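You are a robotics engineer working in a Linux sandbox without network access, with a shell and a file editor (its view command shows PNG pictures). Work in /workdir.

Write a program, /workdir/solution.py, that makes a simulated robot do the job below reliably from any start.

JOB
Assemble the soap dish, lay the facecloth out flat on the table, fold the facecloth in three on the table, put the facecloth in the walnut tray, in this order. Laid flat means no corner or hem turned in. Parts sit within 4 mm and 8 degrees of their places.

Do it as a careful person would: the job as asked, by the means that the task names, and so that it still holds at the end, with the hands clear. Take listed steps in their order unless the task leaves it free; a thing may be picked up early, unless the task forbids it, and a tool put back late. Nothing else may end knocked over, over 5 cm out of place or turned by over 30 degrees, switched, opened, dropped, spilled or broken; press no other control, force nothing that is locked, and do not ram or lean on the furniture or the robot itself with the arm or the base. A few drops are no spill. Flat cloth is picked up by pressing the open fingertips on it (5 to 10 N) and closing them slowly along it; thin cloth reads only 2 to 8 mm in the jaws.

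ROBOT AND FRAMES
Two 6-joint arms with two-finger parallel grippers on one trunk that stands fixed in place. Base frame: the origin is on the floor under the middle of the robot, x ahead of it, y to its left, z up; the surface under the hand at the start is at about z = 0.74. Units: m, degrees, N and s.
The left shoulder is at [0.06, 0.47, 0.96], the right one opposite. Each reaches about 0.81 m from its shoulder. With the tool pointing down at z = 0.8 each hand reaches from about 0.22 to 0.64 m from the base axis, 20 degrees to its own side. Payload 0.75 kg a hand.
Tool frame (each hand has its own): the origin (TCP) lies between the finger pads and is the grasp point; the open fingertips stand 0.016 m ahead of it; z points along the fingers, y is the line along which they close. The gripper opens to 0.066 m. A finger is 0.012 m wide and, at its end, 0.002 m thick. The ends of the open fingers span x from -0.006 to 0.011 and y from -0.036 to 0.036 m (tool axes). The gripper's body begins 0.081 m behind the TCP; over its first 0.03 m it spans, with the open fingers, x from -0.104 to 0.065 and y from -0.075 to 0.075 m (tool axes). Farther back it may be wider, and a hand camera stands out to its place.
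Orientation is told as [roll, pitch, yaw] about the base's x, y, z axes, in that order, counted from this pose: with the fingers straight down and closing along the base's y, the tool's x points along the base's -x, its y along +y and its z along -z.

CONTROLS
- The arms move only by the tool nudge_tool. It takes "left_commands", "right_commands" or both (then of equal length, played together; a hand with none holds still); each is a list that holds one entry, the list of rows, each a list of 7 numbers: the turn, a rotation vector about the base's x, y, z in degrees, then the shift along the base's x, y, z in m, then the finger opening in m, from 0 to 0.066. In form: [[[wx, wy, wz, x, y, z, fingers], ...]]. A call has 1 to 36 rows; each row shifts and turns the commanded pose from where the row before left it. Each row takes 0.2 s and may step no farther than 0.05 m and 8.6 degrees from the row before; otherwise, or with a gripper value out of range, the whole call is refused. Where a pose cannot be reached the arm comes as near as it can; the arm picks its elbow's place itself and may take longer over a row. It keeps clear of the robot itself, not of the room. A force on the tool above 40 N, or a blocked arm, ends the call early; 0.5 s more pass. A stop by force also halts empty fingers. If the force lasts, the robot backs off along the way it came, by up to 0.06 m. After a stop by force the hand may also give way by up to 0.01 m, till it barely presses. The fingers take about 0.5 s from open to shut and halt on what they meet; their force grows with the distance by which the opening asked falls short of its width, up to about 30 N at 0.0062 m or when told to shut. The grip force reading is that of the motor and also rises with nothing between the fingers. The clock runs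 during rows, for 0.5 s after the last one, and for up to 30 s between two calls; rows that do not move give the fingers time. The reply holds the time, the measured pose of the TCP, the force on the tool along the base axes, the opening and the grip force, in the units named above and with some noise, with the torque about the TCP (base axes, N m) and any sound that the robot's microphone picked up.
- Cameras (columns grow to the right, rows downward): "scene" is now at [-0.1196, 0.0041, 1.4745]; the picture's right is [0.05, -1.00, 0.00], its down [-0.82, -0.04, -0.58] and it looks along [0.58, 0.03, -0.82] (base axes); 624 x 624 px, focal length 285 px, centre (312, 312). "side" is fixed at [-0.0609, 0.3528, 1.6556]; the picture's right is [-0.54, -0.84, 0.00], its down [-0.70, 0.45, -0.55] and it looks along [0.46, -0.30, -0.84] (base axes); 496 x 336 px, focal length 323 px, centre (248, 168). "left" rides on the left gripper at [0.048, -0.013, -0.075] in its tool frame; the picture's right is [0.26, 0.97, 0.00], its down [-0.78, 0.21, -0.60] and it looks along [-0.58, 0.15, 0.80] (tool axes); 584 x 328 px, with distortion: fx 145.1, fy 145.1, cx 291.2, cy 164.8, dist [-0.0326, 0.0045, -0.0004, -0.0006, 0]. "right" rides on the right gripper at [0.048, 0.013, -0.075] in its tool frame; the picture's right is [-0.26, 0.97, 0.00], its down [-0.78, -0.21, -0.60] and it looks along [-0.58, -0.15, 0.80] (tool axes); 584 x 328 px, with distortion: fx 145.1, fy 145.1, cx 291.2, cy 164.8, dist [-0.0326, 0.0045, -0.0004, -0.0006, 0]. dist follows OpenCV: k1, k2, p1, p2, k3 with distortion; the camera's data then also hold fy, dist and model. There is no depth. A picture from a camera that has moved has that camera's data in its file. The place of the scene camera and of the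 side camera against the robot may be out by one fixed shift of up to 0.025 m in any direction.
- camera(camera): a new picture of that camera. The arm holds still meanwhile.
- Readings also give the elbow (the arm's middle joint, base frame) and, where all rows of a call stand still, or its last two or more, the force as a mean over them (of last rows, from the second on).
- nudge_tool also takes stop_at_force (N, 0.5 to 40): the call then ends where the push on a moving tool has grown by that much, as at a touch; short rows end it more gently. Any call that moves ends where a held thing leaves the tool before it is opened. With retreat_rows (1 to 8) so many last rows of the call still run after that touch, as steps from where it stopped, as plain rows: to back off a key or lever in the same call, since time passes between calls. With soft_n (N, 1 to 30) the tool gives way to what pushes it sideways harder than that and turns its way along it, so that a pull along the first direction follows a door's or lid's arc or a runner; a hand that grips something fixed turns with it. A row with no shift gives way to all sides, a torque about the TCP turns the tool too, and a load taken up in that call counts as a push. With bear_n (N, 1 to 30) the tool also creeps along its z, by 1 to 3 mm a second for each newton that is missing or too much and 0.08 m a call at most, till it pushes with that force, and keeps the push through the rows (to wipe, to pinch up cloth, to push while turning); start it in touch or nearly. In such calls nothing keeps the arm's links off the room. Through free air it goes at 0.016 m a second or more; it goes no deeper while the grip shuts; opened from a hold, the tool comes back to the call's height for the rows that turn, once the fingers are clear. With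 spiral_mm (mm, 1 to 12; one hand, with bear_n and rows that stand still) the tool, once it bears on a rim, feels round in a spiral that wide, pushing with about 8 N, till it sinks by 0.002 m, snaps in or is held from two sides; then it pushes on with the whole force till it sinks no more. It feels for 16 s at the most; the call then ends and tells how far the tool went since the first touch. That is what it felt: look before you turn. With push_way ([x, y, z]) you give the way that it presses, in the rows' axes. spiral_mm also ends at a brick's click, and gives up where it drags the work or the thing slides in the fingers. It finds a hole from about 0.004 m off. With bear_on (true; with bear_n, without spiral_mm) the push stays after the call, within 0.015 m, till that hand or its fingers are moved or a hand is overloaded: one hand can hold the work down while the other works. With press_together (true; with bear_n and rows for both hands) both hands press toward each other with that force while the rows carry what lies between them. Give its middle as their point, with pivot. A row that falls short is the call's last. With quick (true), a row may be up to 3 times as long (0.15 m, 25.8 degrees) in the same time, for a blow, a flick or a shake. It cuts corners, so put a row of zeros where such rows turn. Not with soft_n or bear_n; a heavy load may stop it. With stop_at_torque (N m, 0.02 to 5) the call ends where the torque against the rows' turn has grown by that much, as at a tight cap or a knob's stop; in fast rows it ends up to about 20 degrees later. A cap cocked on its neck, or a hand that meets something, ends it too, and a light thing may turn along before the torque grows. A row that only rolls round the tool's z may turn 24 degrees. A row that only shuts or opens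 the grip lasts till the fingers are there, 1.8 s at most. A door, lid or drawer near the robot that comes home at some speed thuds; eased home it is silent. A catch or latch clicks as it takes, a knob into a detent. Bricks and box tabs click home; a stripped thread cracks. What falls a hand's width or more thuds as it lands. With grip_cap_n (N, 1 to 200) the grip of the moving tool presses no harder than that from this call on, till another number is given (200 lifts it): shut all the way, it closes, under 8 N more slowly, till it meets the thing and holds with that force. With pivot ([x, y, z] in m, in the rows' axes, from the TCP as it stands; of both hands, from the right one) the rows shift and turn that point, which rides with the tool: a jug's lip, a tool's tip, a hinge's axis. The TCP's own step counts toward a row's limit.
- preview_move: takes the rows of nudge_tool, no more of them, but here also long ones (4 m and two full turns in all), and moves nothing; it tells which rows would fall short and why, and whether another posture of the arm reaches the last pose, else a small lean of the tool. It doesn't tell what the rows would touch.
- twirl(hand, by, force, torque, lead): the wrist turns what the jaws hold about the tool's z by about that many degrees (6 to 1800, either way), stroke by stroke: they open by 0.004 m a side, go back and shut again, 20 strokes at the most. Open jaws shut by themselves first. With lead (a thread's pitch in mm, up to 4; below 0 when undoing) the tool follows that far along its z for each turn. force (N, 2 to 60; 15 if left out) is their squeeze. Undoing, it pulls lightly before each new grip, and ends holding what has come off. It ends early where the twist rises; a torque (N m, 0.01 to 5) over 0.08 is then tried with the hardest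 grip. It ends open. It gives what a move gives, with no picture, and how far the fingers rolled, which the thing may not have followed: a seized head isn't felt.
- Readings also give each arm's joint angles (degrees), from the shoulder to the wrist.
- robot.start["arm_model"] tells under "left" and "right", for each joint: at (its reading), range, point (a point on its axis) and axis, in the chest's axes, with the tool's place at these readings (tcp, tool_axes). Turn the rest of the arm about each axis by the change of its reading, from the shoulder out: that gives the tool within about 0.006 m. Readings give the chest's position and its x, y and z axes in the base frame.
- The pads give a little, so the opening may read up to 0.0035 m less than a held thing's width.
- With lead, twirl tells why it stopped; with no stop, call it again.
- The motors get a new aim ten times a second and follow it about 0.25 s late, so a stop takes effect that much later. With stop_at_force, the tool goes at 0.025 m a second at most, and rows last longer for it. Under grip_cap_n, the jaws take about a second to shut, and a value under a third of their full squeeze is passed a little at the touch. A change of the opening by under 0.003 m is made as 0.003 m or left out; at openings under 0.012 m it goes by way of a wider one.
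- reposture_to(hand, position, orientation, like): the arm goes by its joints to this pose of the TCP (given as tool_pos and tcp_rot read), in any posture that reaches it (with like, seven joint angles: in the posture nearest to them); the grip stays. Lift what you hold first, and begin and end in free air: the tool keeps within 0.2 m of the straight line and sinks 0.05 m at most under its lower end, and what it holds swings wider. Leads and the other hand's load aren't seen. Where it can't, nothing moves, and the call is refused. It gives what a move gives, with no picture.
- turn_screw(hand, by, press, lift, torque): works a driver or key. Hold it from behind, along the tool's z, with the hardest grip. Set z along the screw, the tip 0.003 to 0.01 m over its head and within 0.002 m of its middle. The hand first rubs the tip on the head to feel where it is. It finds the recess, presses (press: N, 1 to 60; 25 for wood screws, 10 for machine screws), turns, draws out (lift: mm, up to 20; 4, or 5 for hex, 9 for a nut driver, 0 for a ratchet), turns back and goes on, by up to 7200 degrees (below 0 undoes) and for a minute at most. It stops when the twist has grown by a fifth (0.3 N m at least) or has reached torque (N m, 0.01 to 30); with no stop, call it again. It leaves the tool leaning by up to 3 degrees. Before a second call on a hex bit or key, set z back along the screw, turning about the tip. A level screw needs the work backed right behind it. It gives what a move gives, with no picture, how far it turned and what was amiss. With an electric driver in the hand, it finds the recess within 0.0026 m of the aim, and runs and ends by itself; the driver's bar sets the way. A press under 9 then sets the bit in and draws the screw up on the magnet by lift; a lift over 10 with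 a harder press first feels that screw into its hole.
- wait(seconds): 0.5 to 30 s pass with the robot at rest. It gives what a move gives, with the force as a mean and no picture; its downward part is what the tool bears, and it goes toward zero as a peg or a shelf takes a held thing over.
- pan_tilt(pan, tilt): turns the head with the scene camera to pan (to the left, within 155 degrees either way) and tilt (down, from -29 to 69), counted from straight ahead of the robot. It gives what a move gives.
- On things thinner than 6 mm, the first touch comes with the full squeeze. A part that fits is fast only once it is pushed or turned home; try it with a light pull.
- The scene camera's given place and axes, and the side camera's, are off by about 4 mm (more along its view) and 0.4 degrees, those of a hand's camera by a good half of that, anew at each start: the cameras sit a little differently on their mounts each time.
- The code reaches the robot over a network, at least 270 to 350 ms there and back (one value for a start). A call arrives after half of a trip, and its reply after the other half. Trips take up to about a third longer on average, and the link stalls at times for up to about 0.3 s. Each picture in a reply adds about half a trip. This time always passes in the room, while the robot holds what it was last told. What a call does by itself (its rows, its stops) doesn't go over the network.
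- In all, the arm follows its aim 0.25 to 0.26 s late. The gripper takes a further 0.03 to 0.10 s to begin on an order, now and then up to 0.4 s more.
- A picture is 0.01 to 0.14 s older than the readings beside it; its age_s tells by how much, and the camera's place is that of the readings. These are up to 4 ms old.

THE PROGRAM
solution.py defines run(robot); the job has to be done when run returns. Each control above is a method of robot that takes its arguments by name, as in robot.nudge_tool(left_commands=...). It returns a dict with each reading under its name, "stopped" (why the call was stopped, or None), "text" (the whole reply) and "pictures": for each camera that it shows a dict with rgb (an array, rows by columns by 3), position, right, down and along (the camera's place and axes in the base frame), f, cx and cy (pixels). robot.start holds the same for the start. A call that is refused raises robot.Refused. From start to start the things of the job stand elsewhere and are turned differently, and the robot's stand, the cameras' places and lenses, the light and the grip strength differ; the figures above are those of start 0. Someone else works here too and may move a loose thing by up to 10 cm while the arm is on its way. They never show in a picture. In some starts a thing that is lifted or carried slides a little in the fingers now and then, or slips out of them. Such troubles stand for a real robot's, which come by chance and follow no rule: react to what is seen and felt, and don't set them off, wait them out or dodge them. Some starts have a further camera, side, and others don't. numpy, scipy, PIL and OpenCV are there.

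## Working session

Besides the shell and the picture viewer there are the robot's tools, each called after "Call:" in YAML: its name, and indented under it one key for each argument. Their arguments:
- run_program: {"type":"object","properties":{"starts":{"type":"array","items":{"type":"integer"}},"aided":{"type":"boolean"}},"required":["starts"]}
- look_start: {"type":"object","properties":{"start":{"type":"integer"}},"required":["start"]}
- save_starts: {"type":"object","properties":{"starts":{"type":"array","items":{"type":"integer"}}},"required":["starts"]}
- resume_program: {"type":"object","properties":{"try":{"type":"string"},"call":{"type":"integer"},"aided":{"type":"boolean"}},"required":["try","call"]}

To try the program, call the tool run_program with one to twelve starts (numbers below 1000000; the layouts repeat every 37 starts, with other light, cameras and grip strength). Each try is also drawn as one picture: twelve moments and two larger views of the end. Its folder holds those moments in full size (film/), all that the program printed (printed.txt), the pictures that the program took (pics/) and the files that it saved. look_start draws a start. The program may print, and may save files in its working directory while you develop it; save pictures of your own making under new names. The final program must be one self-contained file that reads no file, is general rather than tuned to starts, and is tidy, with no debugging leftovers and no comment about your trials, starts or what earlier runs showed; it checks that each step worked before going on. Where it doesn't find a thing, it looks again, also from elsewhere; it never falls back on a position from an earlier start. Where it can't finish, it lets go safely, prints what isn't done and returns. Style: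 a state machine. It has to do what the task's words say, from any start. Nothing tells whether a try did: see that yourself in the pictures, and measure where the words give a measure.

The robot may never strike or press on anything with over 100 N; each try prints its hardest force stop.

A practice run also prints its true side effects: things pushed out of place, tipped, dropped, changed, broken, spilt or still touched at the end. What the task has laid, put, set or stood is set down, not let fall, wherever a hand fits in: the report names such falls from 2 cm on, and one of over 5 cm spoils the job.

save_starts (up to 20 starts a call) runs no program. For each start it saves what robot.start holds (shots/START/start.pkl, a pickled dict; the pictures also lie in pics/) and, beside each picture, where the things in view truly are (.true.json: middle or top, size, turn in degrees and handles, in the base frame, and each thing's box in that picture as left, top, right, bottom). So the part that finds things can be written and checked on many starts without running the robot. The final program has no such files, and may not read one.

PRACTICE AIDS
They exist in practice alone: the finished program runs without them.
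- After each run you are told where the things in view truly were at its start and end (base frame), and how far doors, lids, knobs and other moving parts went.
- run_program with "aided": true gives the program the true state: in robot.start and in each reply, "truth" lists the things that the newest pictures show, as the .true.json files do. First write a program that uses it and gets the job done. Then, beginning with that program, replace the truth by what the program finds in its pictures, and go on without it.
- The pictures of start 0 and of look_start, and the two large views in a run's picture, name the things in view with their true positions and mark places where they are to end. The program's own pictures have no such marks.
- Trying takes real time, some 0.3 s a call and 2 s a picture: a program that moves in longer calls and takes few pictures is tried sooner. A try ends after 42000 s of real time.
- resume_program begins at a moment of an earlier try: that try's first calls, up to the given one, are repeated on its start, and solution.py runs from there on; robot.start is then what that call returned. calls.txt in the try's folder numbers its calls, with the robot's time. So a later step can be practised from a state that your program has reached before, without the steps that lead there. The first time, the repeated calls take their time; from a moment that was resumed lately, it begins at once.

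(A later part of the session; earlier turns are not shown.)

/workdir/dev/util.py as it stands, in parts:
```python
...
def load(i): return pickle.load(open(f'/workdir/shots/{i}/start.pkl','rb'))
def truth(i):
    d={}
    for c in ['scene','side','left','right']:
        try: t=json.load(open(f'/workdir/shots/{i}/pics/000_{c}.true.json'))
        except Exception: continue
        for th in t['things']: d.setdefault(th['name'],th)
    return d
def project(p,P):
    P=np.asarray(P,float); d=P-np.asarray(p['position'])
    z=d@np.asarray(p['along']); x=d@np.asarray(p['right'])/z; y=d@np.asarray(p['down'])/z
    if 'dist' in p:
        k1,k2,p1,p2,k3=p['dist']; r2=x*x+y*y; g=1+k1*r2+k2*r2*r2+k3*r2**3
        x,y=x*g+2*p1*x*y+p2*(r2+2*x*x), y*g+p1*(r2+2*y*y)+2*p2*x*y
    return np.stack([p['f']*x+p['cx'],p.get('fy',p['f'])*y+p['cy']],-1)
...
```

```bash
cd /workdir; ls -R runs/003_start0 | head -60; cut -c1-400 runs/003_start0/printed.txt; cat runs/003_start0/calls.txt | cut -c1-200 | head
```

```text
runs/003_start0:
calls.txt
film
film.png
pics
printed.txt
solution.py

runs/003_start0/film:
00_0s.png
01_0s.png
02_7s.png
03_7s.png
04_12s.png
05_12s.png
06_18s.png
07_18s.png
08_22s.png
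09_22s.png
10_23s.png
11_23s.png

runs/003_start0/pics:
000_left.json
000_left.png
000_right.json
000_right.png
000_scene.json
000_scene.png
000_side.json
000_side.png
021_left.json
021_left.png
022_scene.json
022_scene.png
/workdir/runs/003_start0 ['.link', 'solution.py', 'printed.txt', 'pics'] True ['Refused', 'start']
start t 0.0 stop None ['scene', 'right', 'left', 'side']
    left [0.4006, 0.4161, 1.0737] [0.1, 0.6, 0.0] [-0.2, 0.1, -0.5] 0.066 0.2 [9.0, -2.3, 0.0, 90.2, 0.0, 92.8, 9.0]
    right [0.3537, -0.0045, 0.9553] [-0.7, 0.5, 0.1] [0.4, -0.6, 0.3] 0.066 0.1 [57.7, 45.0, 0.0, 40.2, 0.1, 95.7, 57.6]
zero t 1.1 stop None []
    left [0.4008, 0.4164, 1.0737] [0.3, 0.6, 0.0] [-1.6, 0.8, -2.1] 0.066 0.0 [9.0, -2.3, 0.0, 90.2, -0.2, 92.8, 9.0]
    right [0.3539, -0.0044, 0.9548] [-0.6, 0.4, 0.1] [7.1, 11.4, 4.1] 0.066 0.1 [57.7, 45.0, 0.0, 40.3, 0.1, 95.4, 57.6]
t: 1.1
left_tool_pos: [0.4008, 0.4164, 1.0737]
left_tcp_rot: [0.3, 0.6, 0.0]
left_force: [-1.6, 0.8, -2.1]
left_mean force: [-0.96, 0.81, -1.22]
left_wrist_torque: [-0.12, -0.13, 0.03]
left_grip_width: 0.066
left_gripper_force: 0.0
left_joint angles: [9.0, -2.3, 0.0, 90.2, -0.2, 92.8, 9.0]
left_elbow: [0.107, 0.4631, 1.2617]
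right_tool_pos: [0.3539, -0.0044, 0.9548]
right_tcp_rot: [-0.6, 0.4, 0.1]
right_force: [7.1, 11.4, 4.1]
right_mean force: [6.92, 11.28, 4.31]
right_wrist_torque: [-0.3, 0.14, -0.02]
right_grip_width: 0.066
right_gripper_force: 0.1
right_joint angles: [57.7, 45.0, 0.0, 40.3, 0.1, 95.4, 57.6]
right_elbow: [0.1958, -0.255, 1.1299]
left joints allow a turn about the tool's z of: [180.0, -160.0]
right joints allow a turn about the tool's z of: [110.0, -230.0]
chest position: [-0.0001, -0.0, 0.9601]
chest axes: [[1.0, 0.0, 0.0], [0.0, 1.0, 0.0], [0.0, 0.0, 1.0]]
head pan, tilt: [2.7, 54.8] 0.6675703525543213
right away t 3.9 stop None []
    left [0.4008, 0.4163, 1.0738] [0.3, 0.6, 0.0] [0.3, 1.1, -0.8] 0.066 0.0 [9.1, -2.3, 0.0, 90.1, -0.2, 92.8, 9.0]
    right [0.3582, -0.4002, 1.0612] [0.4, 0.9, 0.2] [10.4, 3.1, 3.1] 0.066 0.0 [12.8, -9.6, 0.0, 100.5, 0.6, 89.9, 12.6]
2.3019862174987793
left down t 6.7 stop None []
    left [0.2989, 0.2965, 0.8801] [0.2, -0.2, 0.1] [2.0, -0.5, 5.0] 0.066 0.0 [36.1, -0.7, 0.0, 127.8, -0.3, 52.9, 36.4]
    right [0.3573, -0.4021, 1.0611] [0.4, 0.9, 0.1] [9.6, 3.1, 2.2] 0.066 0.1 [12.4, -9.8, 0.0, 100.7, 0.6, 90.0, 12.3]
3.976174831390381
zero t 7.9 stop None []
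    left [0.2982, 0.2962, 0.8784] [0.3, -0.1, 0.0] [0.4, 0.6, 3.5] 0.066 0.0 [36.3, -0.5, 0.0, 127.9, -0.4, 52.7, 36.5]
    right [0.3571, -0.4022, 1.0611] [0.4, 1.0, 0.1] [8.1, 3.2, 1.1] 0.066 0.1 [12.4, -9.8, 0.0, 100.7, 0.6, 90.0, 12.3]
zero t 9.1 stop None []
    left [0.298, 0.2963, 0.8783] [0.3, -0.1, 0.0] [-0.1, 0.7, 3.8] 0.066 0.0 [36.3, -0.5, 0.0, 128.0, -0.4, 52.7, 36.5]
    right [0.3569, -0.4023, 1.0611] [0.4, 1.0, 0.0] [7.8, 2.4, 1.6] 0.066 0.1 [12.4, -9.8, 0.0, 100.7, 0.6, 90.0, 12.3]
x+2 t 10.2 stop None []
    left [0.2979, 0.2972, 0.8766] [0.5, 0.1, 0.0] [-3.4, 2.7, 2.5] 0.066 0.1 [36.2, -0.2, 0.0, 128.0, -0.4, 52.6, 36.3]
    right [0.3568, -0.4024, 1.0611] [0.4, 1.0, 0.0] [7.7, 2.4, 1.0] 0.066 0.1 [12.4, -9.8, 0.0, 100.8, 0.7, 90.0, 12.3]
x+2 t 11.2 stop None []
    left [0.299, 0.2985, 0.8756] [0.6, 0.2, -0.1] [-7.8, 3.9, 0.6] 0.066 0.1 [35.9, 0.0, 0.0, 128.0, -0.4, 52.6, 36.0]
    right [0.3566, -0.4023, 1.0612] [0.4, 1.0, 0.0] [6.3, 1.7, 1.0] 0.066 0.2 [12.4, -9.9, 0.0, 100.8, 0.7, 90.0, 12.3]
x+2 t 12.2 stop None []
    left [0.3012, 0.2985, 0.8761] [0.5, 0.1, 0.0] [-8.7, 5.4, -0.9] 0.066 0.2 [35.6, 0.2, 0.0, 127.7, -0.4, 52.6, 35.8]
    right [0.3565, -0.4024, 1.0613] [0.4, 1.0, 0.0] [6.8, 2.6, 0.5] 0.066 0.0 [12.4, -9.9, 0.0, 100.8, 0.7, 90.0, 12.3]
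x+2 t 13.2 stop None []
    left [0.3032, 0.2984, 0.8752] [0.5, 0.2, 0.0] [-8.3, 5.8, 0.6] 0.066 0.1 [35.4, 0.6, 0.0, 127.3, -0.4, 52.6, 35.6]
    right [0.3564, -0.4024, 1.0613] [0.4, 1.0, 0.0] [6.7, 2.3, 0.3] 0.066 0.0 [12.4, -9.9, 0.0, 100.8, 0.7, 90.0, 12.3]
x+2 t 14.2 stop None []
    left [0.3057, 0.2977, 0.8762] [0.4, 0.0, 0.0] [-8.7, 5.3, -1.3] 0.066 0.1 [35.2, 0.7, 0.0, 126.9, -0.4, 52.6, 35.4]
    right [0.3563, -0.4025, 1.0613] [0.4, 1.0, 0.0] [5.7, 2.0, -0.2] 0.066 0.0 [12.4, -9.9, 0.0, 100.8, 0.7, 90.0, 12.3]
x+2 t 15.2 stop None []
    left [0.308, 0.2981, 0.8762] [0.4, 0.0, 0.0] [-9.2, 5.0, -1.3] 0.066 0.2 [34.9, 1.0, 0.0, 126.6, -0.4, 52.7, 35.0]
    right [0.3562, -0.4025, 1.0614] [0.4, 1.0, 0.0] [5.1, 1.6, 1.2] 0.066 0.2 [12.4, -9.9, 0.0, 100.8, 0.7, 90.0, 12.3]
x-2 t 16.2 stop None []
    left [0.3082, 0.298, 0.8764] [0.4, 0.0, 0.0] [-3.6, 2.6, -0.1] 0.066 0.0 [34.9, 1.0, 0.0, 126.5, -0.3, 52.7, 35.0]
    right [0.3561, -0.4026, 1.0614] [0.5, 1.0, 0.0] [6.1, 1.8, 0.3] 0.066 0.1 [12.4, -9.9, 0.0, 100.8, 0.7, 90.0, 12.3]
x-2 t 17.1 stop None []
    left [0.3076, 0.2976, 0.8763] [0.4, 0.0, -0.1] [2.0, 0.0, 0.7] 0.066 0.1 [35.0, 1.0, 0.0, 126.5, -0.3, 52.7, 35.1]
    right [0.3559, -0.4029, 1.0614] [0.5, 1.0, 0.0] [5.1, 2.1, -0.1] 0.066 0.1 [12.4, -10.0, 0.0, 100.8, 0.7, 90.0, 12.3]
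x-2 t 18.1 stop None []
    left [0.3072, 0.2975, 0.876] [0.4, 0.1, -0.1] [5.0, -3.2, 0.8] 0.066 0.0 [35.1, 1.0, 0.0, 126.6, -0.3, 52.7, 35.2]
    right [0.3558, -0.4029, 1.0614] [0.5, 1.0, 0.0] [6.3, 1.5, 0.2] 0.066 0.1 [12.4, -10.0, 0.0, 100.9, 0.7, 90.0, 12.3]
x-2 t 19.1 stop None []
    left [0.3045, 0.2977, 0.8746] [0.6, 0.3, 0.0] [6.9, -4.5, -1.4] 0.066 0.1 [35.4, 1.0, 0.0, 127.0, -0.3, 52.7, 35.5]
    right [0.3558, -0.403, 1.0615] [0.5, 1.0, 0.0] [5.8, 1.5, 0.5] 0.066 0.0 [12.4, -10.0, 0.0, 100.9, 0.7, 90.1, 12.3]
x-2 t 20.2 stop None []
    left [0.3015, 0.2975, 0.8732] [0.8, 0.6, -0.1] [8.5, -5.1, -1.2] 0.066 0.1 [35.7, 1.0, 0.0, 127.3, -0.3, 52.7, 35.8]
    right [0.3557, -0.403, 1.0615] [0.5, 1.0, 0.0] [4.9, 1.5, -1.3] 0.066 0.1 [12.4, -10.0, 0.0, 100.9, 0.7, 90.1, 12.3]
x-2 t 21.2 stop None []
    left [0.2992, 0.2977, 0.8719] [1.0, 0.8, -0.1] [9.5, -5.8, -1.1] 0.066 0.0 [36.0, 1.0, 0.0, 127.6, -0.3, 52.7, 36.0]
    right [0.3556, -0.403, 1.0616] [0.5, 1.0, 0.0] [4.5, 1.3, 0.4] 0.066 0.0 [12.4, -10.0, 0.0, 100.9, 0.7, 90.1, 12.3]
13.880472183227539
taken
[{'name': 'china soap dish', 'centre': [0.283, 0.198, 0.755], 'size': [0.118, 0.07, 0.018], 'yaw': -1.0, 'tilt': 0, 'foot_top_z': [0.746, 0.764]}, {'name': 'bamboo soap rack', 'centre': [0.284, 0.298, 0.756], 'size': [0.105, 0.058, 0.021], 'yaw': -1.0, 'tilt': 0, 'foot_top_z': [0.746, 0.767]}, {'name': 'pink rose soap', 'centre': [0.285, 0.386, 0.758], 'size': [0.074, 0.046, 0.024], 'yaw': -1.0, '
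14.60411810874939
15.423406839370728
{'stopped': None, 'text': 'left hand would fall short: row 1 (row 1: joint 2 at its end (1 is at the shoulder); short by 0.124 m and 0.0 degrees; no clear posture reaches the last pose from here)', 'left hand would fall short': 'row 1 (row 1: joint 2 at its end (1 is at the shoulder); short by 0.124 m and 0.0 degrees; no clear posture reaches the last pose from here)', 'truth': [{'name': 'china so
1 1.1 s nudge_tool
2 3.9 s nudge_tool
3 6.7 s nudge_tool
4 7.9 s nudge_tool
5 9.1 s nudge_tool
6 10.2 s nudge_tool
7 11.2 s nudge_tool
8 12.2 s nudge_tool
9 13.2 s nudge_tool
10 14.2 s nudge_tool
```

View /workdir/runs/003_start0/pics/021_left.png

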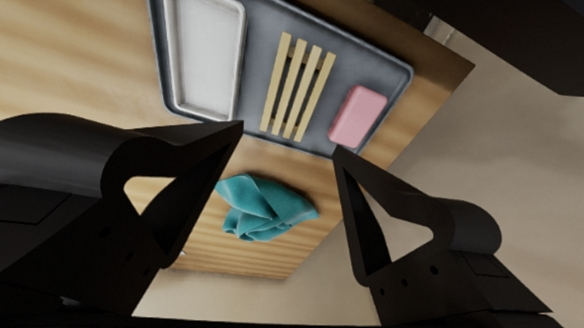

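View /workdir/runs/003_start0/pics/022_scene.png

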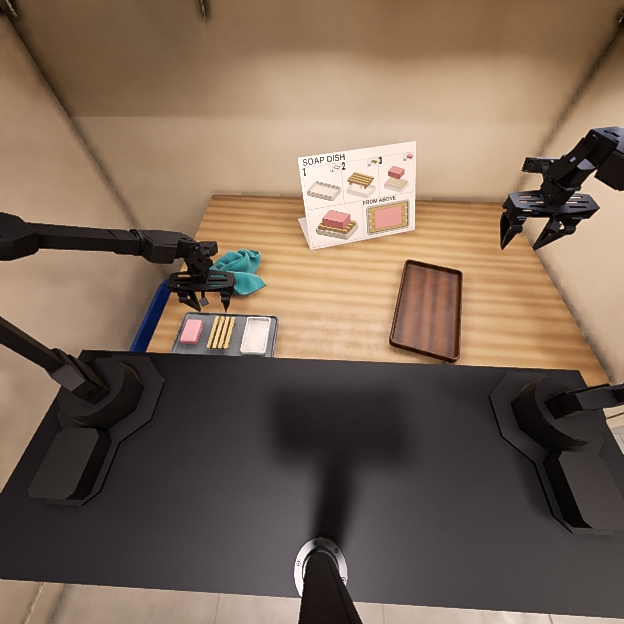

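```bash
cd /workdir; cat > dev/lib0.py <<'E'
import numpy as np, cv2, pickle, os
from scipy.spatial.transform import Rotation as Rot
R0=np.diag([-1.,1,-1])
SH={'left':np.array([.06,.47,.96]),'right':np.array([.06,-.47,.96])}
def rpy(r): return Rot.from_euler('xyz',r,degrees=True).as_matrix()@R0
def down(yaw,tilt=0,azim=0):
    a=np.radians(azim)
    return Rot.from_rotvec(np.radians(tilt)*np.array([np.sin(a),-np.cos(a),0])).as_matrix()@rpy([0,0,yaw])
def reach(h,p,yaw,lim=0.575):
    d=np.asarray(p)-SH[h]; az=np.degrees(np.arctan2(d[1],d[0]))
    for t in range(0,60):
        R=down(yaw,t,az)
        if np.linalg.norm(d-0.2*R[:,2])<lim: break
    return R
class Bot:
    def __init__(s,robot):
        s.robot=robot; s.r=robot.start; s.n=0
        s.grip={h:(0.066 if s.r[h+'_grip_width']>0.06 else (0.0 if s.r[h+'_gripper_force']>8 else s.r[h+'_grip_width'])) for h in SH}
        s.log=[]
    def pos(s,h): return np.array(s.r[h+'_tool_pos'])
    def rot(s,h): return rpy(s.r[h+'_tcp_rot'])
    def show(s,tag,hs=('left','right')):
        r=s.r
        print('%-14s t=%.1f stop=%s'%(tag,r['t'],r['stopped']))
        for h in hs: print('     ',h,r[h+'_tool_pos'],r[h+'_tcp_rot'],'F',r[h+'_force'],'w',r[h+'_grip_width'],r[h+'_gripper_force'])
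    def send(s,rows,**kw):
        n=max(len(v) for v in rows.values())
        for h in rows:
            rows[h]=[list(map(float,x)) for x in rows[h]]
            rows[h]+= [[0]*6+[rows[h][-1][6]]]*(n-len(rows[h])); s.grip[h]=rows[h][-1][6]
        for i in range(0,n,36):
            s.r=s.robot.nudge_tool(**{h+'_commands':[v[i:i+36]] for h,v in rows.items()},**kw)
            if s.r['stopped']: break
        return s.r
    def path(s,ways,step=0.03,turn=7.,grip=None,hold=0,**kw):
        """ways: hand -> list of (pos,R)"""
        cur={h:(s.pos(h),s.rot(h)) for h in ways}; rows={h:[] for h in ways}
        for k in range(len(next(iter(ways.values())))):
            d={}
            for h in ways:
                p,R=ways[h][k]; R=cur[h][1] if R is None else R; p=np.asarray(p,float)
                d[h]=np.r_[Rot.from_matrix(R@cur[h][1].T).as_rotvec(degrees=True),p-cur[h][0]]; cur[h]=(p,R)
            n=max(1,int(np.ceil(max(max(np.linalg.norm(v[:3])/turn,np.linalg.norm(v[3:])/step) for v in d.values()))))
            for h in ways:
                g=s.grip[h] if grip is None else grip
                rows[h]+=[list(d[h]/n)+[g]]*n
        for h in ways: rows[h]+=[[0]*6+[rows[h][-1][6]]]*hold
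        return s.send(rows,**kw)
    def go(s,h,p,R=None,fix=0,**kw):
        s.path({h:[(p,R)]},**kw)
        for i in range(fix):
            if np.linalg.norm(s.pos(h)-p)<0.001: break
            s.path({h:[(p,R)]})
    def jaws(s,hs,w,n=1,**kw):
        s.send({h:[[0]*6+[x] for x in np.linspace(min(s.grip[h],.066),w,n+1)[1:]] for h in hs},**kw)
    def pic(s,cam,tag=''):
        r=s.robot.camera(camera=cam); p=r['pictures'][cam]
        s.truth={}
        for t in r.get('truth',[]): s.truth.setdefault(t['name'],t)
        p=dict(p); p['reading']={k:v for k,v in s.r.items() if k not in('pictures','text','truth')}; p['truth']=s.truth; p['cam']=cam; p['tag']=tag
        pickle.dump(p,open('p%03d_%s_%s.pkl'%(s.n,cam,tag),'wb')); s.n+=1
        c=s.truth.get('facecloth')
        if c: print('   pic',s.n-1,cam,tag,c['own_corners'],c['lies_open'],c['top_z'], {k:v for k,v in c.items() if k not in('own_corners','lies_open','top_z','name','corners','box')})
        return p
E
cat > dev/sheet.py <<'E'
import sys,glob,pickle,cv2,numpy as np
run=sys.argv[1]; pat=sys.argv[2] if len(sys.argv)>2 else '*'
cols=int(sys.argv[3]) if len(sys.argv)>3 else 3
d=sorted(glob.glob(f'/workdir/runs/{run}*'))[-1] if run!='last' else sorted(glob.glob('/workdir/runs/*'))[-1]
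fs=sorted(f for q in pat.split(',') for f in glob.glob(f'{d}/p{q}.pkl'))
ims=[]
for f in fs:
    p=pickle.load(open(f,'rb')); im=p['rgb']
    if p['cam']=='scene':
        sys.path.insert(0,'/workdir/dev'); from util import project
        u,v=project(p,[0.47,0.0,0.78]).astype(int); u=np.clip(u,170,454); v=np.clip(v,130,500)
        im=im[v-120:v+90,u-160:u+160]
    im=cv2.resize(im,(500,328),interpolation=cv2.INTER_CUBIC) if p['cam'] in('scene','side') else im[:,42:542].copy()
    cv2.putText(im,f.split('/')[-1][:-4],(5,18),0,0.55,(255,255,0),2); ims.append(im)
while len(ims)%cols: ims.append(np.zeros_like(ims[0]))
cv2.imwrite('/workdir/view/s.png',np.vstack([np.hstack(ims[i:i+cols]) for i in range(0,len(ims),cols)])[:,:,::-1])
print(d,len(fs))
E
cat > solution.py <<'E'
import sys; sys.path.insert(0,'/workdir/dev')
from lib0 import *
def run(robot):
    b=Bot(robot)
    T={t['name']:t for t in robot.start['truth']}
    c=np.array(T['facecloth']['own_corners'][3]); m=np.array(T['facecloth']['centre'])
    u=(m-c)[:2]; u/=np.linalg.norm(u)
    g=c[:2]+u*0.02
    yaw=np.degrees(np.arctan2(u[1],u[0]))-90
    print(yaw)
    b.go('right',[0.35,-0.35,1.0],down(0))
    R=reach('left',np.r_[g,0.757],yaw)
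    b.go('left',np.r_[g,0.82],R,grip=0.04,fix=2); b.show('above')
    b.pic('left','above'); b.pic('scene','above')
    b.go('left',np.r_[g,0.772],R,fix=1); b.show('near')
    b.pic('left','near')
    b.jaws(['left'],0.04,n=5,bear_n=7); b.show('bear'); print(b.r['text'])
    b.pic('left','bear')
    b.jaws(['left'],0.0,n=10,bear_n=7); b.show('shut')
    b.pic('left','shut')
    b.go('left',np.r_[g,0.82],R,step=0.015); b.show('lift')
    b.pic('left','lift'); b.pic('scene','lift');b.pic('side','lift')
    b.go('left',np.r_[g,1.2],R); b.show('lift')
    b.go('left',np.r_[0.45,0.1,1.2],R); b.show('lift')
    b.pic('left','high'); b.pic('scene','high');b.pic('side','high')
E
```

```text
(no output)
```

Call:
run_program:
  starts: [0]
  aided: true

```text
start 0: the program ran to its end; ended at 26 s after 22 calls; force stops 0; side effects: teal cloth is still touched; picture: runs/004_start0/film.png
truly, at the start (base frame, m): china soap dish middle [0.283, 0.198, 0.755], turned -1.0 degrees; bamboo soap rack middle [0.284, 0.298, 0.756], turned -1.0 degrees; pink rose soap middle [0.285, 0.386, 0.758], turned -1.0 degrees; facecloth middle [0.536, 0.316, 0.757], its own corners [[0.64, 0.279, 0.753], [0.553, 0.354, 0.742], [0.555, 0.388, 0.756], [0.485, 0.198, 0.743]], 35% lying open; table top [0.588, -0.128, 0.74], turned 90.0 degrees; walnut tray top [0.416, -0.32, 0.746], turned 74.0 degrees; grey soap tray middle [0.284, 0.286, 0.746], turned -91.0 degrees; walnut tray middle [0.416, -0.32, 0.753], turned -106.0 degrees
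truly, at the end (base frame, m): china soap dish middle [0.283, 0.198, 0.755], turned -1.0 degrees; bamboo soap rack middle [0.284, 0.298, 0.756], turned -1.0 degrees; pink rose soap middle [0.285, 0.386, 0.758], turned -1.0 degrees; facecloth middle [0.493, 0.216, 0.883], its own corners [[0.526, 0.127, 0.799], [0.467, 0.279, 0.743], [0.514, 0.214, 0.849], [0.497, 0.209, 1.073]], 14% lying open; table top [0.588, -0.128, 0.74], turned 90.0 degrees; walnut tray top [0.416, -0.32, 0.746], turned 74.0 degrees; walnut tray middle [0.416, -0.32, 0.753], turned -106.0 degrees; grey soap tray middle [0.284, 0.286, 0.746], turned -91.0 degrees
0.3]
right_mean force: [6.22, 3.51, -0.86]
right_wrist_torque: [0.04, -0.16, -0.03]
right_grip_width: 0.066
right_gripper_force: 0.1
right_joint angles: [22.3, -6.7, 0.0, 108.4, 0.8, 78.7, 22.4]
right_elbow: [0.082, -0.4608, 1.2649]
left joints allow a turn about the tool's z of: [180.0, -160.0]
chest position: [-0.0002, -0.0, 0.9601]
chest axes: [[1.0, 0.0, 0.0001], [0.0, 1.0, 0.0], [-0.0001, 0.0, 1.0]]
head pan, tilt: [2.7, 54.8]
   pic 3 left bear [[0.64, 0.279, 0.752], [0.553, 0.354, 0.742], [0.555, 0.388, 0.756], [0.486, 0.196, 0.741]] 0.35 0.79 {'centre': [0.536, 0.315, 0.756]}
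shut           t=17.5 stop=None
      left [0.4961, 0.2174, 0.7594] [0.2, -0.7, -23.1] F [1.8, 1.1, 10.9] w 0.0043 30.2
      right [0.3516, -0.3476, 1.0044] [0.5, 0.6, -0.2] F [5.5, 2.7, -1.1] w 0.066 0.0
   pic 4 left shut [[0.64, 0.279, 0.752], [0.553, 0.354, 0.742], [0.555, 0.388, 0.756], [0.494, 0.217, 0.741]] 0.34 0.79 {'centre': [0.536, 0.314, 0.757]}
lift           t=19.7 stop=None
      left [0.4816, 0.2203, 0.7898] [0.3, 3.2, -23.2] F [-2.1, 2.3, -7.0] w 0.004 30.1
      right [0.3515, -0.3477, 1.0045] [0.5, 0.6, -0.3] F [4.6, 3.5, -1.2] w 0.066 0.0
   pic 5 left lift [[0.64, 0.279, 0.751], [0.553, 0.354, 0.742], [0.555, 0.388, 0.757], [0.479, 0.22, 0.772]] 0.35 0.79 {'centre': [0.535, 0.315, 0.758]}
   pic 6 scene lift [[0.64, 0.279, 0.751], [0.553, 0.354, 0.742], [0.555, 0.388, 0.757], [0.479, 0.22, 0.772]] 0.35 0.79 {'centre': [0.535, 0.315, 0.758]}
   pic 7 side lift [[0.64, 0.279, 0.751], [0.553, 0.354, 0.742], [0.555, 0.388, 0.757], [0.479, 0.22, 0.772]] 0.35 0.79 {'centre': [0.535, 0.315, 0.758]}
lift           t=24.0 stop=None
      left [0.4999, 0.2105, 1.0911] [-0.3, -1.0, -23.6] F [-8.5, 4.7, -2.6] w 0.004 29.8
      right [0.3512, -0.348, 1.0047] [0.6, 0.6, -0.3] F [3.6, 2.4, -1.3] w 0.066 0.1
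lift           t=25.0 stop=None
      left [0.4995, 0.21, 1.0913] [-0.3, -1.0, -23.7] F [-5.6, 3.3, -2.6] w 0.004 30.2
      right [0.3512, -0.348, 1.0048] [0.6, 0.6, -0.3] F [4.9, 1.9, -1.0] w 0.066 0.1
   pic 8 left high [[0.533, 0.117, 0.802], [0.467, 0.279, 0.743], [0.512, 0.21, 0.849], [0.497, 0.209, 1.073]] 0.14 1.085 {'centre': [0.493, 0.214, 0.883]}
   pic 9 scene high [[0.557, 0.132, 0.8], [0.466, 0.279, 0.743], [0.512, 0.215, 0.849], [0.497, 0.209, 1.073]] 0.14 1.085 {'centre': [0.493, 0.217, 0.883]}
   pic 10 side high [[0.554, 0.122, 0.802], [0.467, 0.279, 0.743], [0.514, 0.211, 0.849], [0.497, 0.209, 1.073]] 0.14 1.085 {'centre': [0.494, 0.214, 0.883]}
```

```bash
cd /workdir; cat $(ls -d runs/* | tail -1)/printed.txt; python3 dev/sheet.py last
```

```text
-23.37416436504823
above          t=8.3 stop=None
      left [0.4933, 0.2162, 0.8192] [0.0, -0.3, -23.4] F [-10.8, 6.1, 2.1] w 0.0399 0.0
      right [0.3524, -0.347, 1.004] [0.5, 0.6, -0.2] F [7.2, 4.5, -0.8] w 0.066 0.0
   pic 0 left above [[0.64, 0.279, 0.753], [0.553, 0.354, 0.742], [0.555, 0.388, 0.756], [0.485, 0.198, 0.743]] 0.35 0.79 {'centre': [0.536, 0.316, 0.757]}
   pic 1 scene above [[0.64, 0.279, 0.753], [0.553, 0.354, 0.742], [0.555, 0.388, 0.756], [0.485, 0.198, 0.743]] 0.35 0.79 {'centre': [0.536, 0.316, 0.757]}
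near           t=11.4 stop=None
      left [0.4934, 0.216, 0.7714] [0.0, -0.1, -23.6] F [4.3, -1.5, 3.8] w 0.0399 0.1
      right [0.352, -0.3473, 1.0041] [0.5, 0.6, -0.2] F [7.3, 3.3, -0.8] w 0.066 0.0
   pic 2 left near [[0.64, 0.279, 0.753], [0.553, 0.354, 0.742], [0.555, 0.388, 0.756], [0.485, 0.198, 0.743]] 0.35 0.79 {'centre': [0.536, 0.316, 0.757]}
bear           t=13.6 stop=None
      left [0.494, 0.2155, 0.7598] [0.0, -0.4, -23.4] F [-0.3, -0.7, 9.2] w 0.0399 0.3
      right [0.3518, -0.3474, 1.0042] [0.5, 0.6, -0.2] F [5.9, 3.4, -0.3] w 0.066 0.1
t: 13.6
left_tool_pos: [0.494, 0.2155, 0.7598]
left_tcp_rot: [0.0, -0.4, -23.4]
left_force: [-0.3, -0.7, 9.2]
left_mean force: [2.36, -1.35, 5.66]
left_wrist_torque: [0.27, 0.35, 0.08]
left_grip_width: 0.0399
left_gripper_force: 0.3
left_joint angles: [30.4, 45.1, 0.0, 79.4, 0.0, 55.2, 6.9]
left_elbow: [0.28, 0.341, 1.129]
right_tool_pos: [0.3518, -0.3474, 1.0042]
right_tcp_rot: [0.5, 0.6, -0.2]
right_force: [5.9, 3.4, -0.3]
right_mean force: [6.22, 3.51, -0.86]
right_wrist_torque: [0.04, -0.16, -0.03]
right_grip_width: 0.066
right_gripper_force: 0.1
right_joint angles: [22.3, -6.7, 0.0, 108.4, 0.8, 78.7, 22.4]
right_elbow: [0.082, -0.4608, 1.2649]
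left joints allow a turn about the tool's z of: [180.0, -160.0]
chest position: [-0.0002, -0.0, 0.9601]
chest axes: [[1.0, 0.0, 0.0001], [0.0, 1.0, 0.0], [-0.0001, 0.0, 1.0]]
head pan, tilt: [2.7, 54.8]
   pic 3 left bear [[0.64, 0.279, 0.752], [0.553, 0.354, 0.742], [0.555, 0.388, 0.756], [0.486, 0.196, 0.741]] 0.35 0.79 {'centre': [0.536, 0.315, 0.756]}
shut           t=17.5 stop=None
      left [0.4961, 0.2174, 0.7594] [0.2, -0.7, -23.1] F [1.8, 1.1, 10.9] w 0.0043 30.2
      right [0.3516, -0.3476, 1.0044] [0.5, 0.6, -0.2] F [5.5, 2.7, -1.1] w 0.066 0.0
   pic 4 left shut [[0.64, 0.279, 0.752], [0.553, 0.354, 0.742], [0.555, 0.388, 0.756], [0.494, 0.217, 0.741]] 0.34 0.79 {'centre': [0.536, 0.314, 0.757]}
lift           t=19.7 stop=None
      left [0.4816, 0.2203, 0.7898] [0.3, 3.2, -23.2] F [-2.1, 2.3, -7.0] w 0.004 30.1
      right [0.3515, -0.3477, 1.0045] [0.5, 0.6, -0.3] F [4.6, 3.5, -1.2] w 0.066 0.0
   pic 5 left lift [[0.64, 0.279, 0.751], [0.553, 0.354, 0.742], [0.555, 0.388, 0.757], [0.479, 0.22, 0.772]] 0.35 0.79 {'centre': [0.535, 0.315, 0.758]}
   pic 6 scene lift [[0.64, 0.279, 0.751], [0.553, 0.354, 0.742], [0.555, 0.388, 0.757], [0.479, 0.22, 0.772]] 0.35 0.79 {'centre': [0.535, 0.315, 0.758]}
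   pic 7 side lift [[0.64, 0.279, 0.751], [0.553, 0.354, 0.742], [0.555, 0.388, 0.757], [0.479, 0.22, 0.772]] 0.35 0.79 {'centre': [0.535, 0.315, 0.758]}
lift           t=24.0 stop=None
      left [0.4999, 0.2105, 1.0911] [-0.3, -1.0, -23.6] F [-8.5, 4.7, -2.6] w 0.004 29.8
      right [0.3512, -0.348, 1.0047] [0.6, 0.6, -0.3] F [3.6, 2.4, -1.3] w 0.066 0.1
lift           t=25.0 stop=None
      left [0.4995, 0.21, 1.0913] [-0.3, -1.0, -23.7] F [-5.6, 3.3, -2.6] w 0.004 30.2
      right [0.3512, -0.348, 1.0048] [0.6, 0.6, -0.3] F [4.9, 1.9, -1.0] w 0.066 0.1
   pic 8 left high [[0.533, 0.117, 0.802], [0.467, 0.279, 0.743], [0.512, 0.21, 0.849], [0.497, 0.209, 1.073]] 0.14 1.085 {'centre': [0.493, 0.214, 0.883]}
   pic 9 scene high [[0.557, 0.132, 0.8], [0.466, 0.279, 0.743], [0.512, 0.215, 0.849], [0.497, 0.209, 1.073]] 0.14 1.085 {'centre': [0.493, 0.217, 0.883]}
   pic 10 side high [[0.554, 0.122, 0.802], [0.467, 0.279, 0.743], [0.514, 0.211, 0.849], [0.497, 0.209, 1.073]] 0.14 1.085 {'centre': [0.494, 0.214, 0.883]}
/workdir/runs/004_start0 11
```

View /workdir/view/s.png

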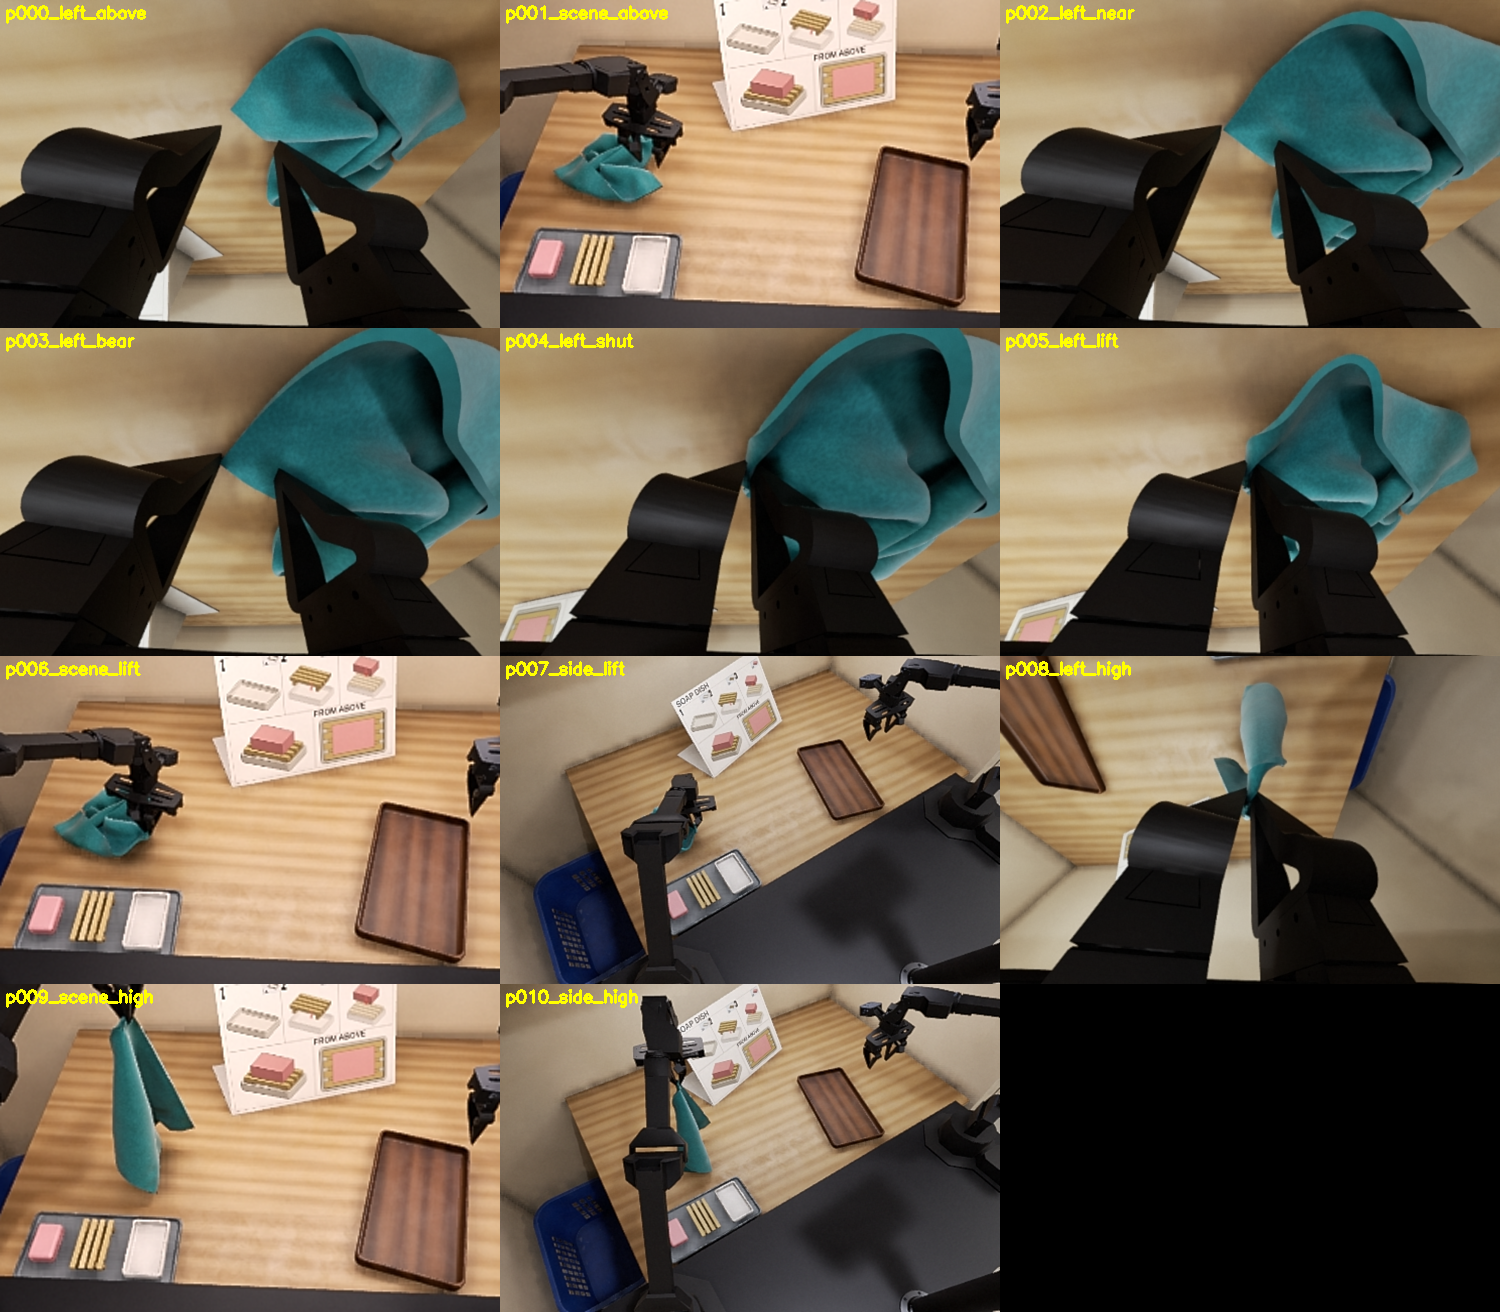

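```bash
cd /workdir; cat >> dev/lib0.py <<'E'

L1,A1,L2,L3=0.30585,np.radians(11.227),0.3,0.1997
def Rz(a): c,s=np.cos(a),np.sin(a); return np.array([[c,-s,0],[s,c,0],[0,0,1.]])
def Ry(a): c,s=np.cos(a),np.sin(a); return np.array([[c,0,s],[0,1.,0],[-s,0,c]])
def fk(h,q):
    q=np.radians(q); B=Rz(q[0]); F=B@Ry(q[1]+q[2])
    R=F@Rz(q[3])@Ry(q[4])@Rz(q[5])
    return SH[h]+B@Ry(q[1]+A1)[:,2]*L1+F[:,2]*L2+R[:,2]*L3,R
def ik(h,p,R):
    w=np.asarray(p)-L3*R[:,2]-SH[h]; d=np.linalg.norm(w)
    az=np.arctan2(w[1],w[0]); th=np.arctan2(np.hypot(w[0],w[1]),w[2])
    a=np.arccos(np.clip((L1**2+d*d-L2**2)/(2*L1*d),-1,1)); b=np.arccos(np.clip((L2**2+d*d-L1**2)/(2*L2*d),-1,1))
    q1=th-a-A1; q2=th+b-q1
    M=(Rz(az)@Ry(q1+q2)).T@R
    q4=np.arccos(np.clip(M[2,2],-1,1)); q3=np.arctan2(M[1,2],M[0,2]); q5=np.arctan2(M[2,1],-M[2,0])
    return np.degrees([az,q1,q2,q3,q4,q5])
E
cat > solution.py <<'E'
import sys; sys.path.insert(0,'/workdir/dev')
from lib0 import *
def run(robot):
    b=Bot(robot); rng=np.random.default_rng(1)
    T={t['name']:t for t in robot.start['truth']}
    cmd={h:(b.pos(h),b.rot(h)) for h in SH}
    log=[]
    def goto(tg):
        d={h:np.r_[Rot.from_matrix(tg[h][1]@cmd[h][1].T).as_rotvec(degrees=True),tg[h][0]-cmd[h][0]] for h in tg}
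        n=max(1,int(np.ceil(max(max(np.linalg.norm(v[:3])/7,np.linalg.norm(v[3:])/.03) for v in d.values()))))
        before={h:ik(h,b.pos(h),b.rot(h)) for h in tg}
        b.send({h:[list(d[h]/n)+[.066]]*n for h in tg})
        for h in tg:
            cmd[h]=tg[h]
            log.append((h,before[h],ik(h,*cmd[h]),ik(h,b.pos(h),b.rot(h)),b.r[h+'_force'],b.r[h+'_wrist_torque'],b.r[h+'_joint angles'],b.r['text']))
    g=np.array(T['grey soap tray']['centre']); w=np.array(T['walnut tray']['centre'])
    goto({'right':(np.r_[w[:2],1.0],down(0))})
    b.pic('scene')
    for i in range(24):
        pl=np.r_[g[:2]+[rng.uniform(0.0,0.12),rng.uniform(-.13,.1)],rng.uniform(.82,.92)]
        if i>=16: pl=np.r_[g[:2]+[rng.uniform(0.15,0.25),rng.uniform(-.2,.0)],rng.uniform(.85,.95)]
        pr=np.r_[w[:2]+[rng.uniform(-0.03,0.2),rng.uniform(-.05,.2)],rng.uniform(.83,1.0)]
        goto({'left':(pl,down(rng.uniform(-30,30),rng.uniform(0,15)+(15 if i>=16 else 0),180)),'right':(pr,reach('right',pr,rng.uniform(-40,40),.55))})
        b.pic('left')
        if i%2: b.pic('right')
    pickle.dump(log,open('log.pkl','wb'))
E
sed -i "s/        if c: print('   pic'/        if c and tag: print('   pic'/" dev/lib0.py
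```

```text
(no output)
```

Call:
run_program:
  starts: [1,4,6]
  aided: true

```text
start 1: the program crashed; ended at 0 s after 0 calls; force stops 0; side effects: none; picture: runs/005_start1/film.png
truly, at the start (base frame, m): china soap dish middle [0.271, 0.165, 0.755], turned 0.0 degrees; bamboo soap rack middle [0.271, 0.265, 0.756], turned 0.0 degrees; pink rose soap middle [0.27, 0.353, 0.758], turned 0.0 degrees; facecloth middle [0.524, 0.217, 0.757], its own corners [[0.64, 0.216, 0.746], [0.529, 0.264, 0.743], [0.527, 0.277, 0.759], [0.442, 0.08, 0.743]], 35% lying open; table top [0.588, -0.178, 0.74], turned 90.0 degrees; walnut tray top [0.386, -0.408, 0.746], turned 92.0 degrees; grey soap tray middle [0.271, 0.253, 0.746], turned -90.0 degrees
truly, at the end (base frame, m): china soap dish middle [0.271, 0.165, 0.755], turned 0.0 degrees; bamboo soap rack middle [0.271, 0.265, 0.756], turned 0.0 degrees; pink rose soap middle [0.27, 0.353, 0.758], turned 0.0 degrees; facecloth middle [0.524, 0.217, 0.757], its own corners [[0.64, 0.216, 0.746], [0.529, 0.264, 0.743], [0.527, 0.277, 0.759], [0.442, 0.08, 0.743]], 35% lying open; table top [0.588, -0.178, 0.74], turned 90.0 degrees; walnut tray top [0.386, -0.408, 0.746], turned 92.0 degrees; grey soap tray middle [0.271, 0.253, 0.746], turned -90.0 degrees
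Traceback (most recent call last):
  File "solution.py", line 16, in run
    g=np.array(T['grey soap tray']['centre']); w=np.array(T['walnut tray']['centre'])
                                                          ~~~~~~~~~~~~~~~~^^^^^^^^^^
KeyError: 'centre'

start 4: the program ran to its end; ended at 70 s after 62 calls; force stops 0; side effects: none; picture: runs/005_start4/film.png
truly, at the start (base frame, m): china soap dish middle [0.298, 0.232, 0.755], turned -4.0 degrees; bamboo soap rack middle [0.305, 0.331, 0.756], turned -4.0 degrees; pink rose soap middle [0.311, 0.419, 0.758], turned -4.0 degrees; facecloth middle [0.539, 0.309, 0.757], its own corners [[0.655, 0.307, 0.746], [0.544, 0.357, 0.743], [0.537, 0.38, 0.762], [0.458, 0.172, 0.744]], 36% lying open; table top [0.588, -0.129, 0.74], turned 90.0 degrees; walnut tray top [0.412, -0.357, 0.746], turned 89.0 degrees; grey soap tray middle [0.304, 0.319, 0.746], turned -94.0 degrees; walnut tray middle [0.412, -0.357, 0.753], turned -91.0 degrees
truly, at the end (base frame, m): china soap dish middle [0.298, 0.232, 0.755], turned -4.0 degrees; bamboo soap rack middle [0.305, 0.331, 0.756], turned -4.0 degrees; pink rose soap middle [0.311, 0.419, 0.758], turned -4.0 degrees; facecloth middle [0.539, 0.309, 0.757], its own corners [[0.655, 0.307, 0.746], [0.544, 0.357, 0.743], [0.537, 0.38, 0.762], [0.458, 0.172, 0.744]], 36% lying open; table top [0.588, -0.129, 0.74], turned 90.0 degrees; walnut tray top [0.412, -0.357, 0.746], turned 89.0 degrees; grey soap tray middle [0.304, 0.319, 0.746], turned -94.0 degrees; walnut tray middle [0.412, -0.357, 0.753], turned -91.0 degrees; soap dish leaflet middle [0.814, 0.016, 0.873], turned -98.0 degrees

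start 6: the program ran to its end; ended at 69 s after 62 calls; force stops 0; side effects: none; picture: runs/005_start6/film.png
truly, at the start (base frame, m): china soap dish middle [0.294, 0.104, 0.755], turned -7.0 degrees; bamboo soap rack middle [0.307, 0.203, 0.756], turned -7.0 degrees; pink rose soap middle [0.296, 0.29, 0.758], turned 129.0 degrees; facecloth middle [0.548, 0.168, 0.758], its own corners [[0.664, 0.18, 0.746], [0.544, 0.222, 0.743], [0.546, 0.239, 0.763], [0.504, 0.015, 0.743]], 34% lying open; table top [0.588, -0.229, 0.74], turned 90.0 degrees; walnut tray top [0.411, -0.438, 0.746], turned 76.0 degrees; grey soap tray middle [0.305, 0.192, 0.746], turned -97.0 degrees; walnut tray middle [0.411, -0.438, 0.753], turned -104.0 degrees
truly, at the end (base frame, m): china soap dish middle [0.294, 0.104, 0.755], turned -7.0 degrees; bamboo soap rack middle [0.307, 0.203, 0.756], turned -7.0 degrees; pink rose soap middle [0.296, 0.29, 0.758], turned 129.0 degrees; facecloth middle [0.548, 0.168, 0.758], its own corners [[0.664, 0.18, 0.746], [0.544, 0.222, 0.743], [0.546, 0.239, 0.763], [0.504, 0.015, 0.743]], 34% lying open; table top [0.588, -0.229, 0.74], turned 90.0 degrees; walnut tray top [0.423, -0.442, 0.746], turned 75.0 degrees; grey soap tray middle [0.305, 0.192, 0.746], turned -97.0 degrees; walnut tray middle [0.423, -0.442, 0.753], turned -105.0 degrees; soap dish leaflet middle [0.817, -0.213, 0.873], turned -101.0 degrees
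```

```bash
cd /workdir; ls runs; python3 -c "
import pickle,glob,numpy as np
np.set_printoptions(precision=2,suppress=True,linewidth=200)
for d in sorted(glob.glob('runs/*'))[-3:-2]:
    L=pickle.load(open(d+'/log.pkl','rb'))
    for hh in ('left','right'):
      for h,b,c,a,F,T,j,tx in L:
        if h==hh: print(h[0],'q',a.round(0),'mv',(a-b).round(0),'lag',c-a, 'short' in tx)
print(L[-1][3],L[-1][6],L[-2][3],L[-2][6])
"
```

```text
003_start0
004_start0
005_start1
005_start4
005_start6Traceback (most recent call last):
  File "<string>", line 5, in <module>
    L=pickle.load(open(d+'/log.pkl','rb'))
                  ~~~~^^^^^^^^^^^^^^^^^^^
FileNotFoundError: [Errno 2] No such file or directory: 'runs/005_start1/log.pkl'
```

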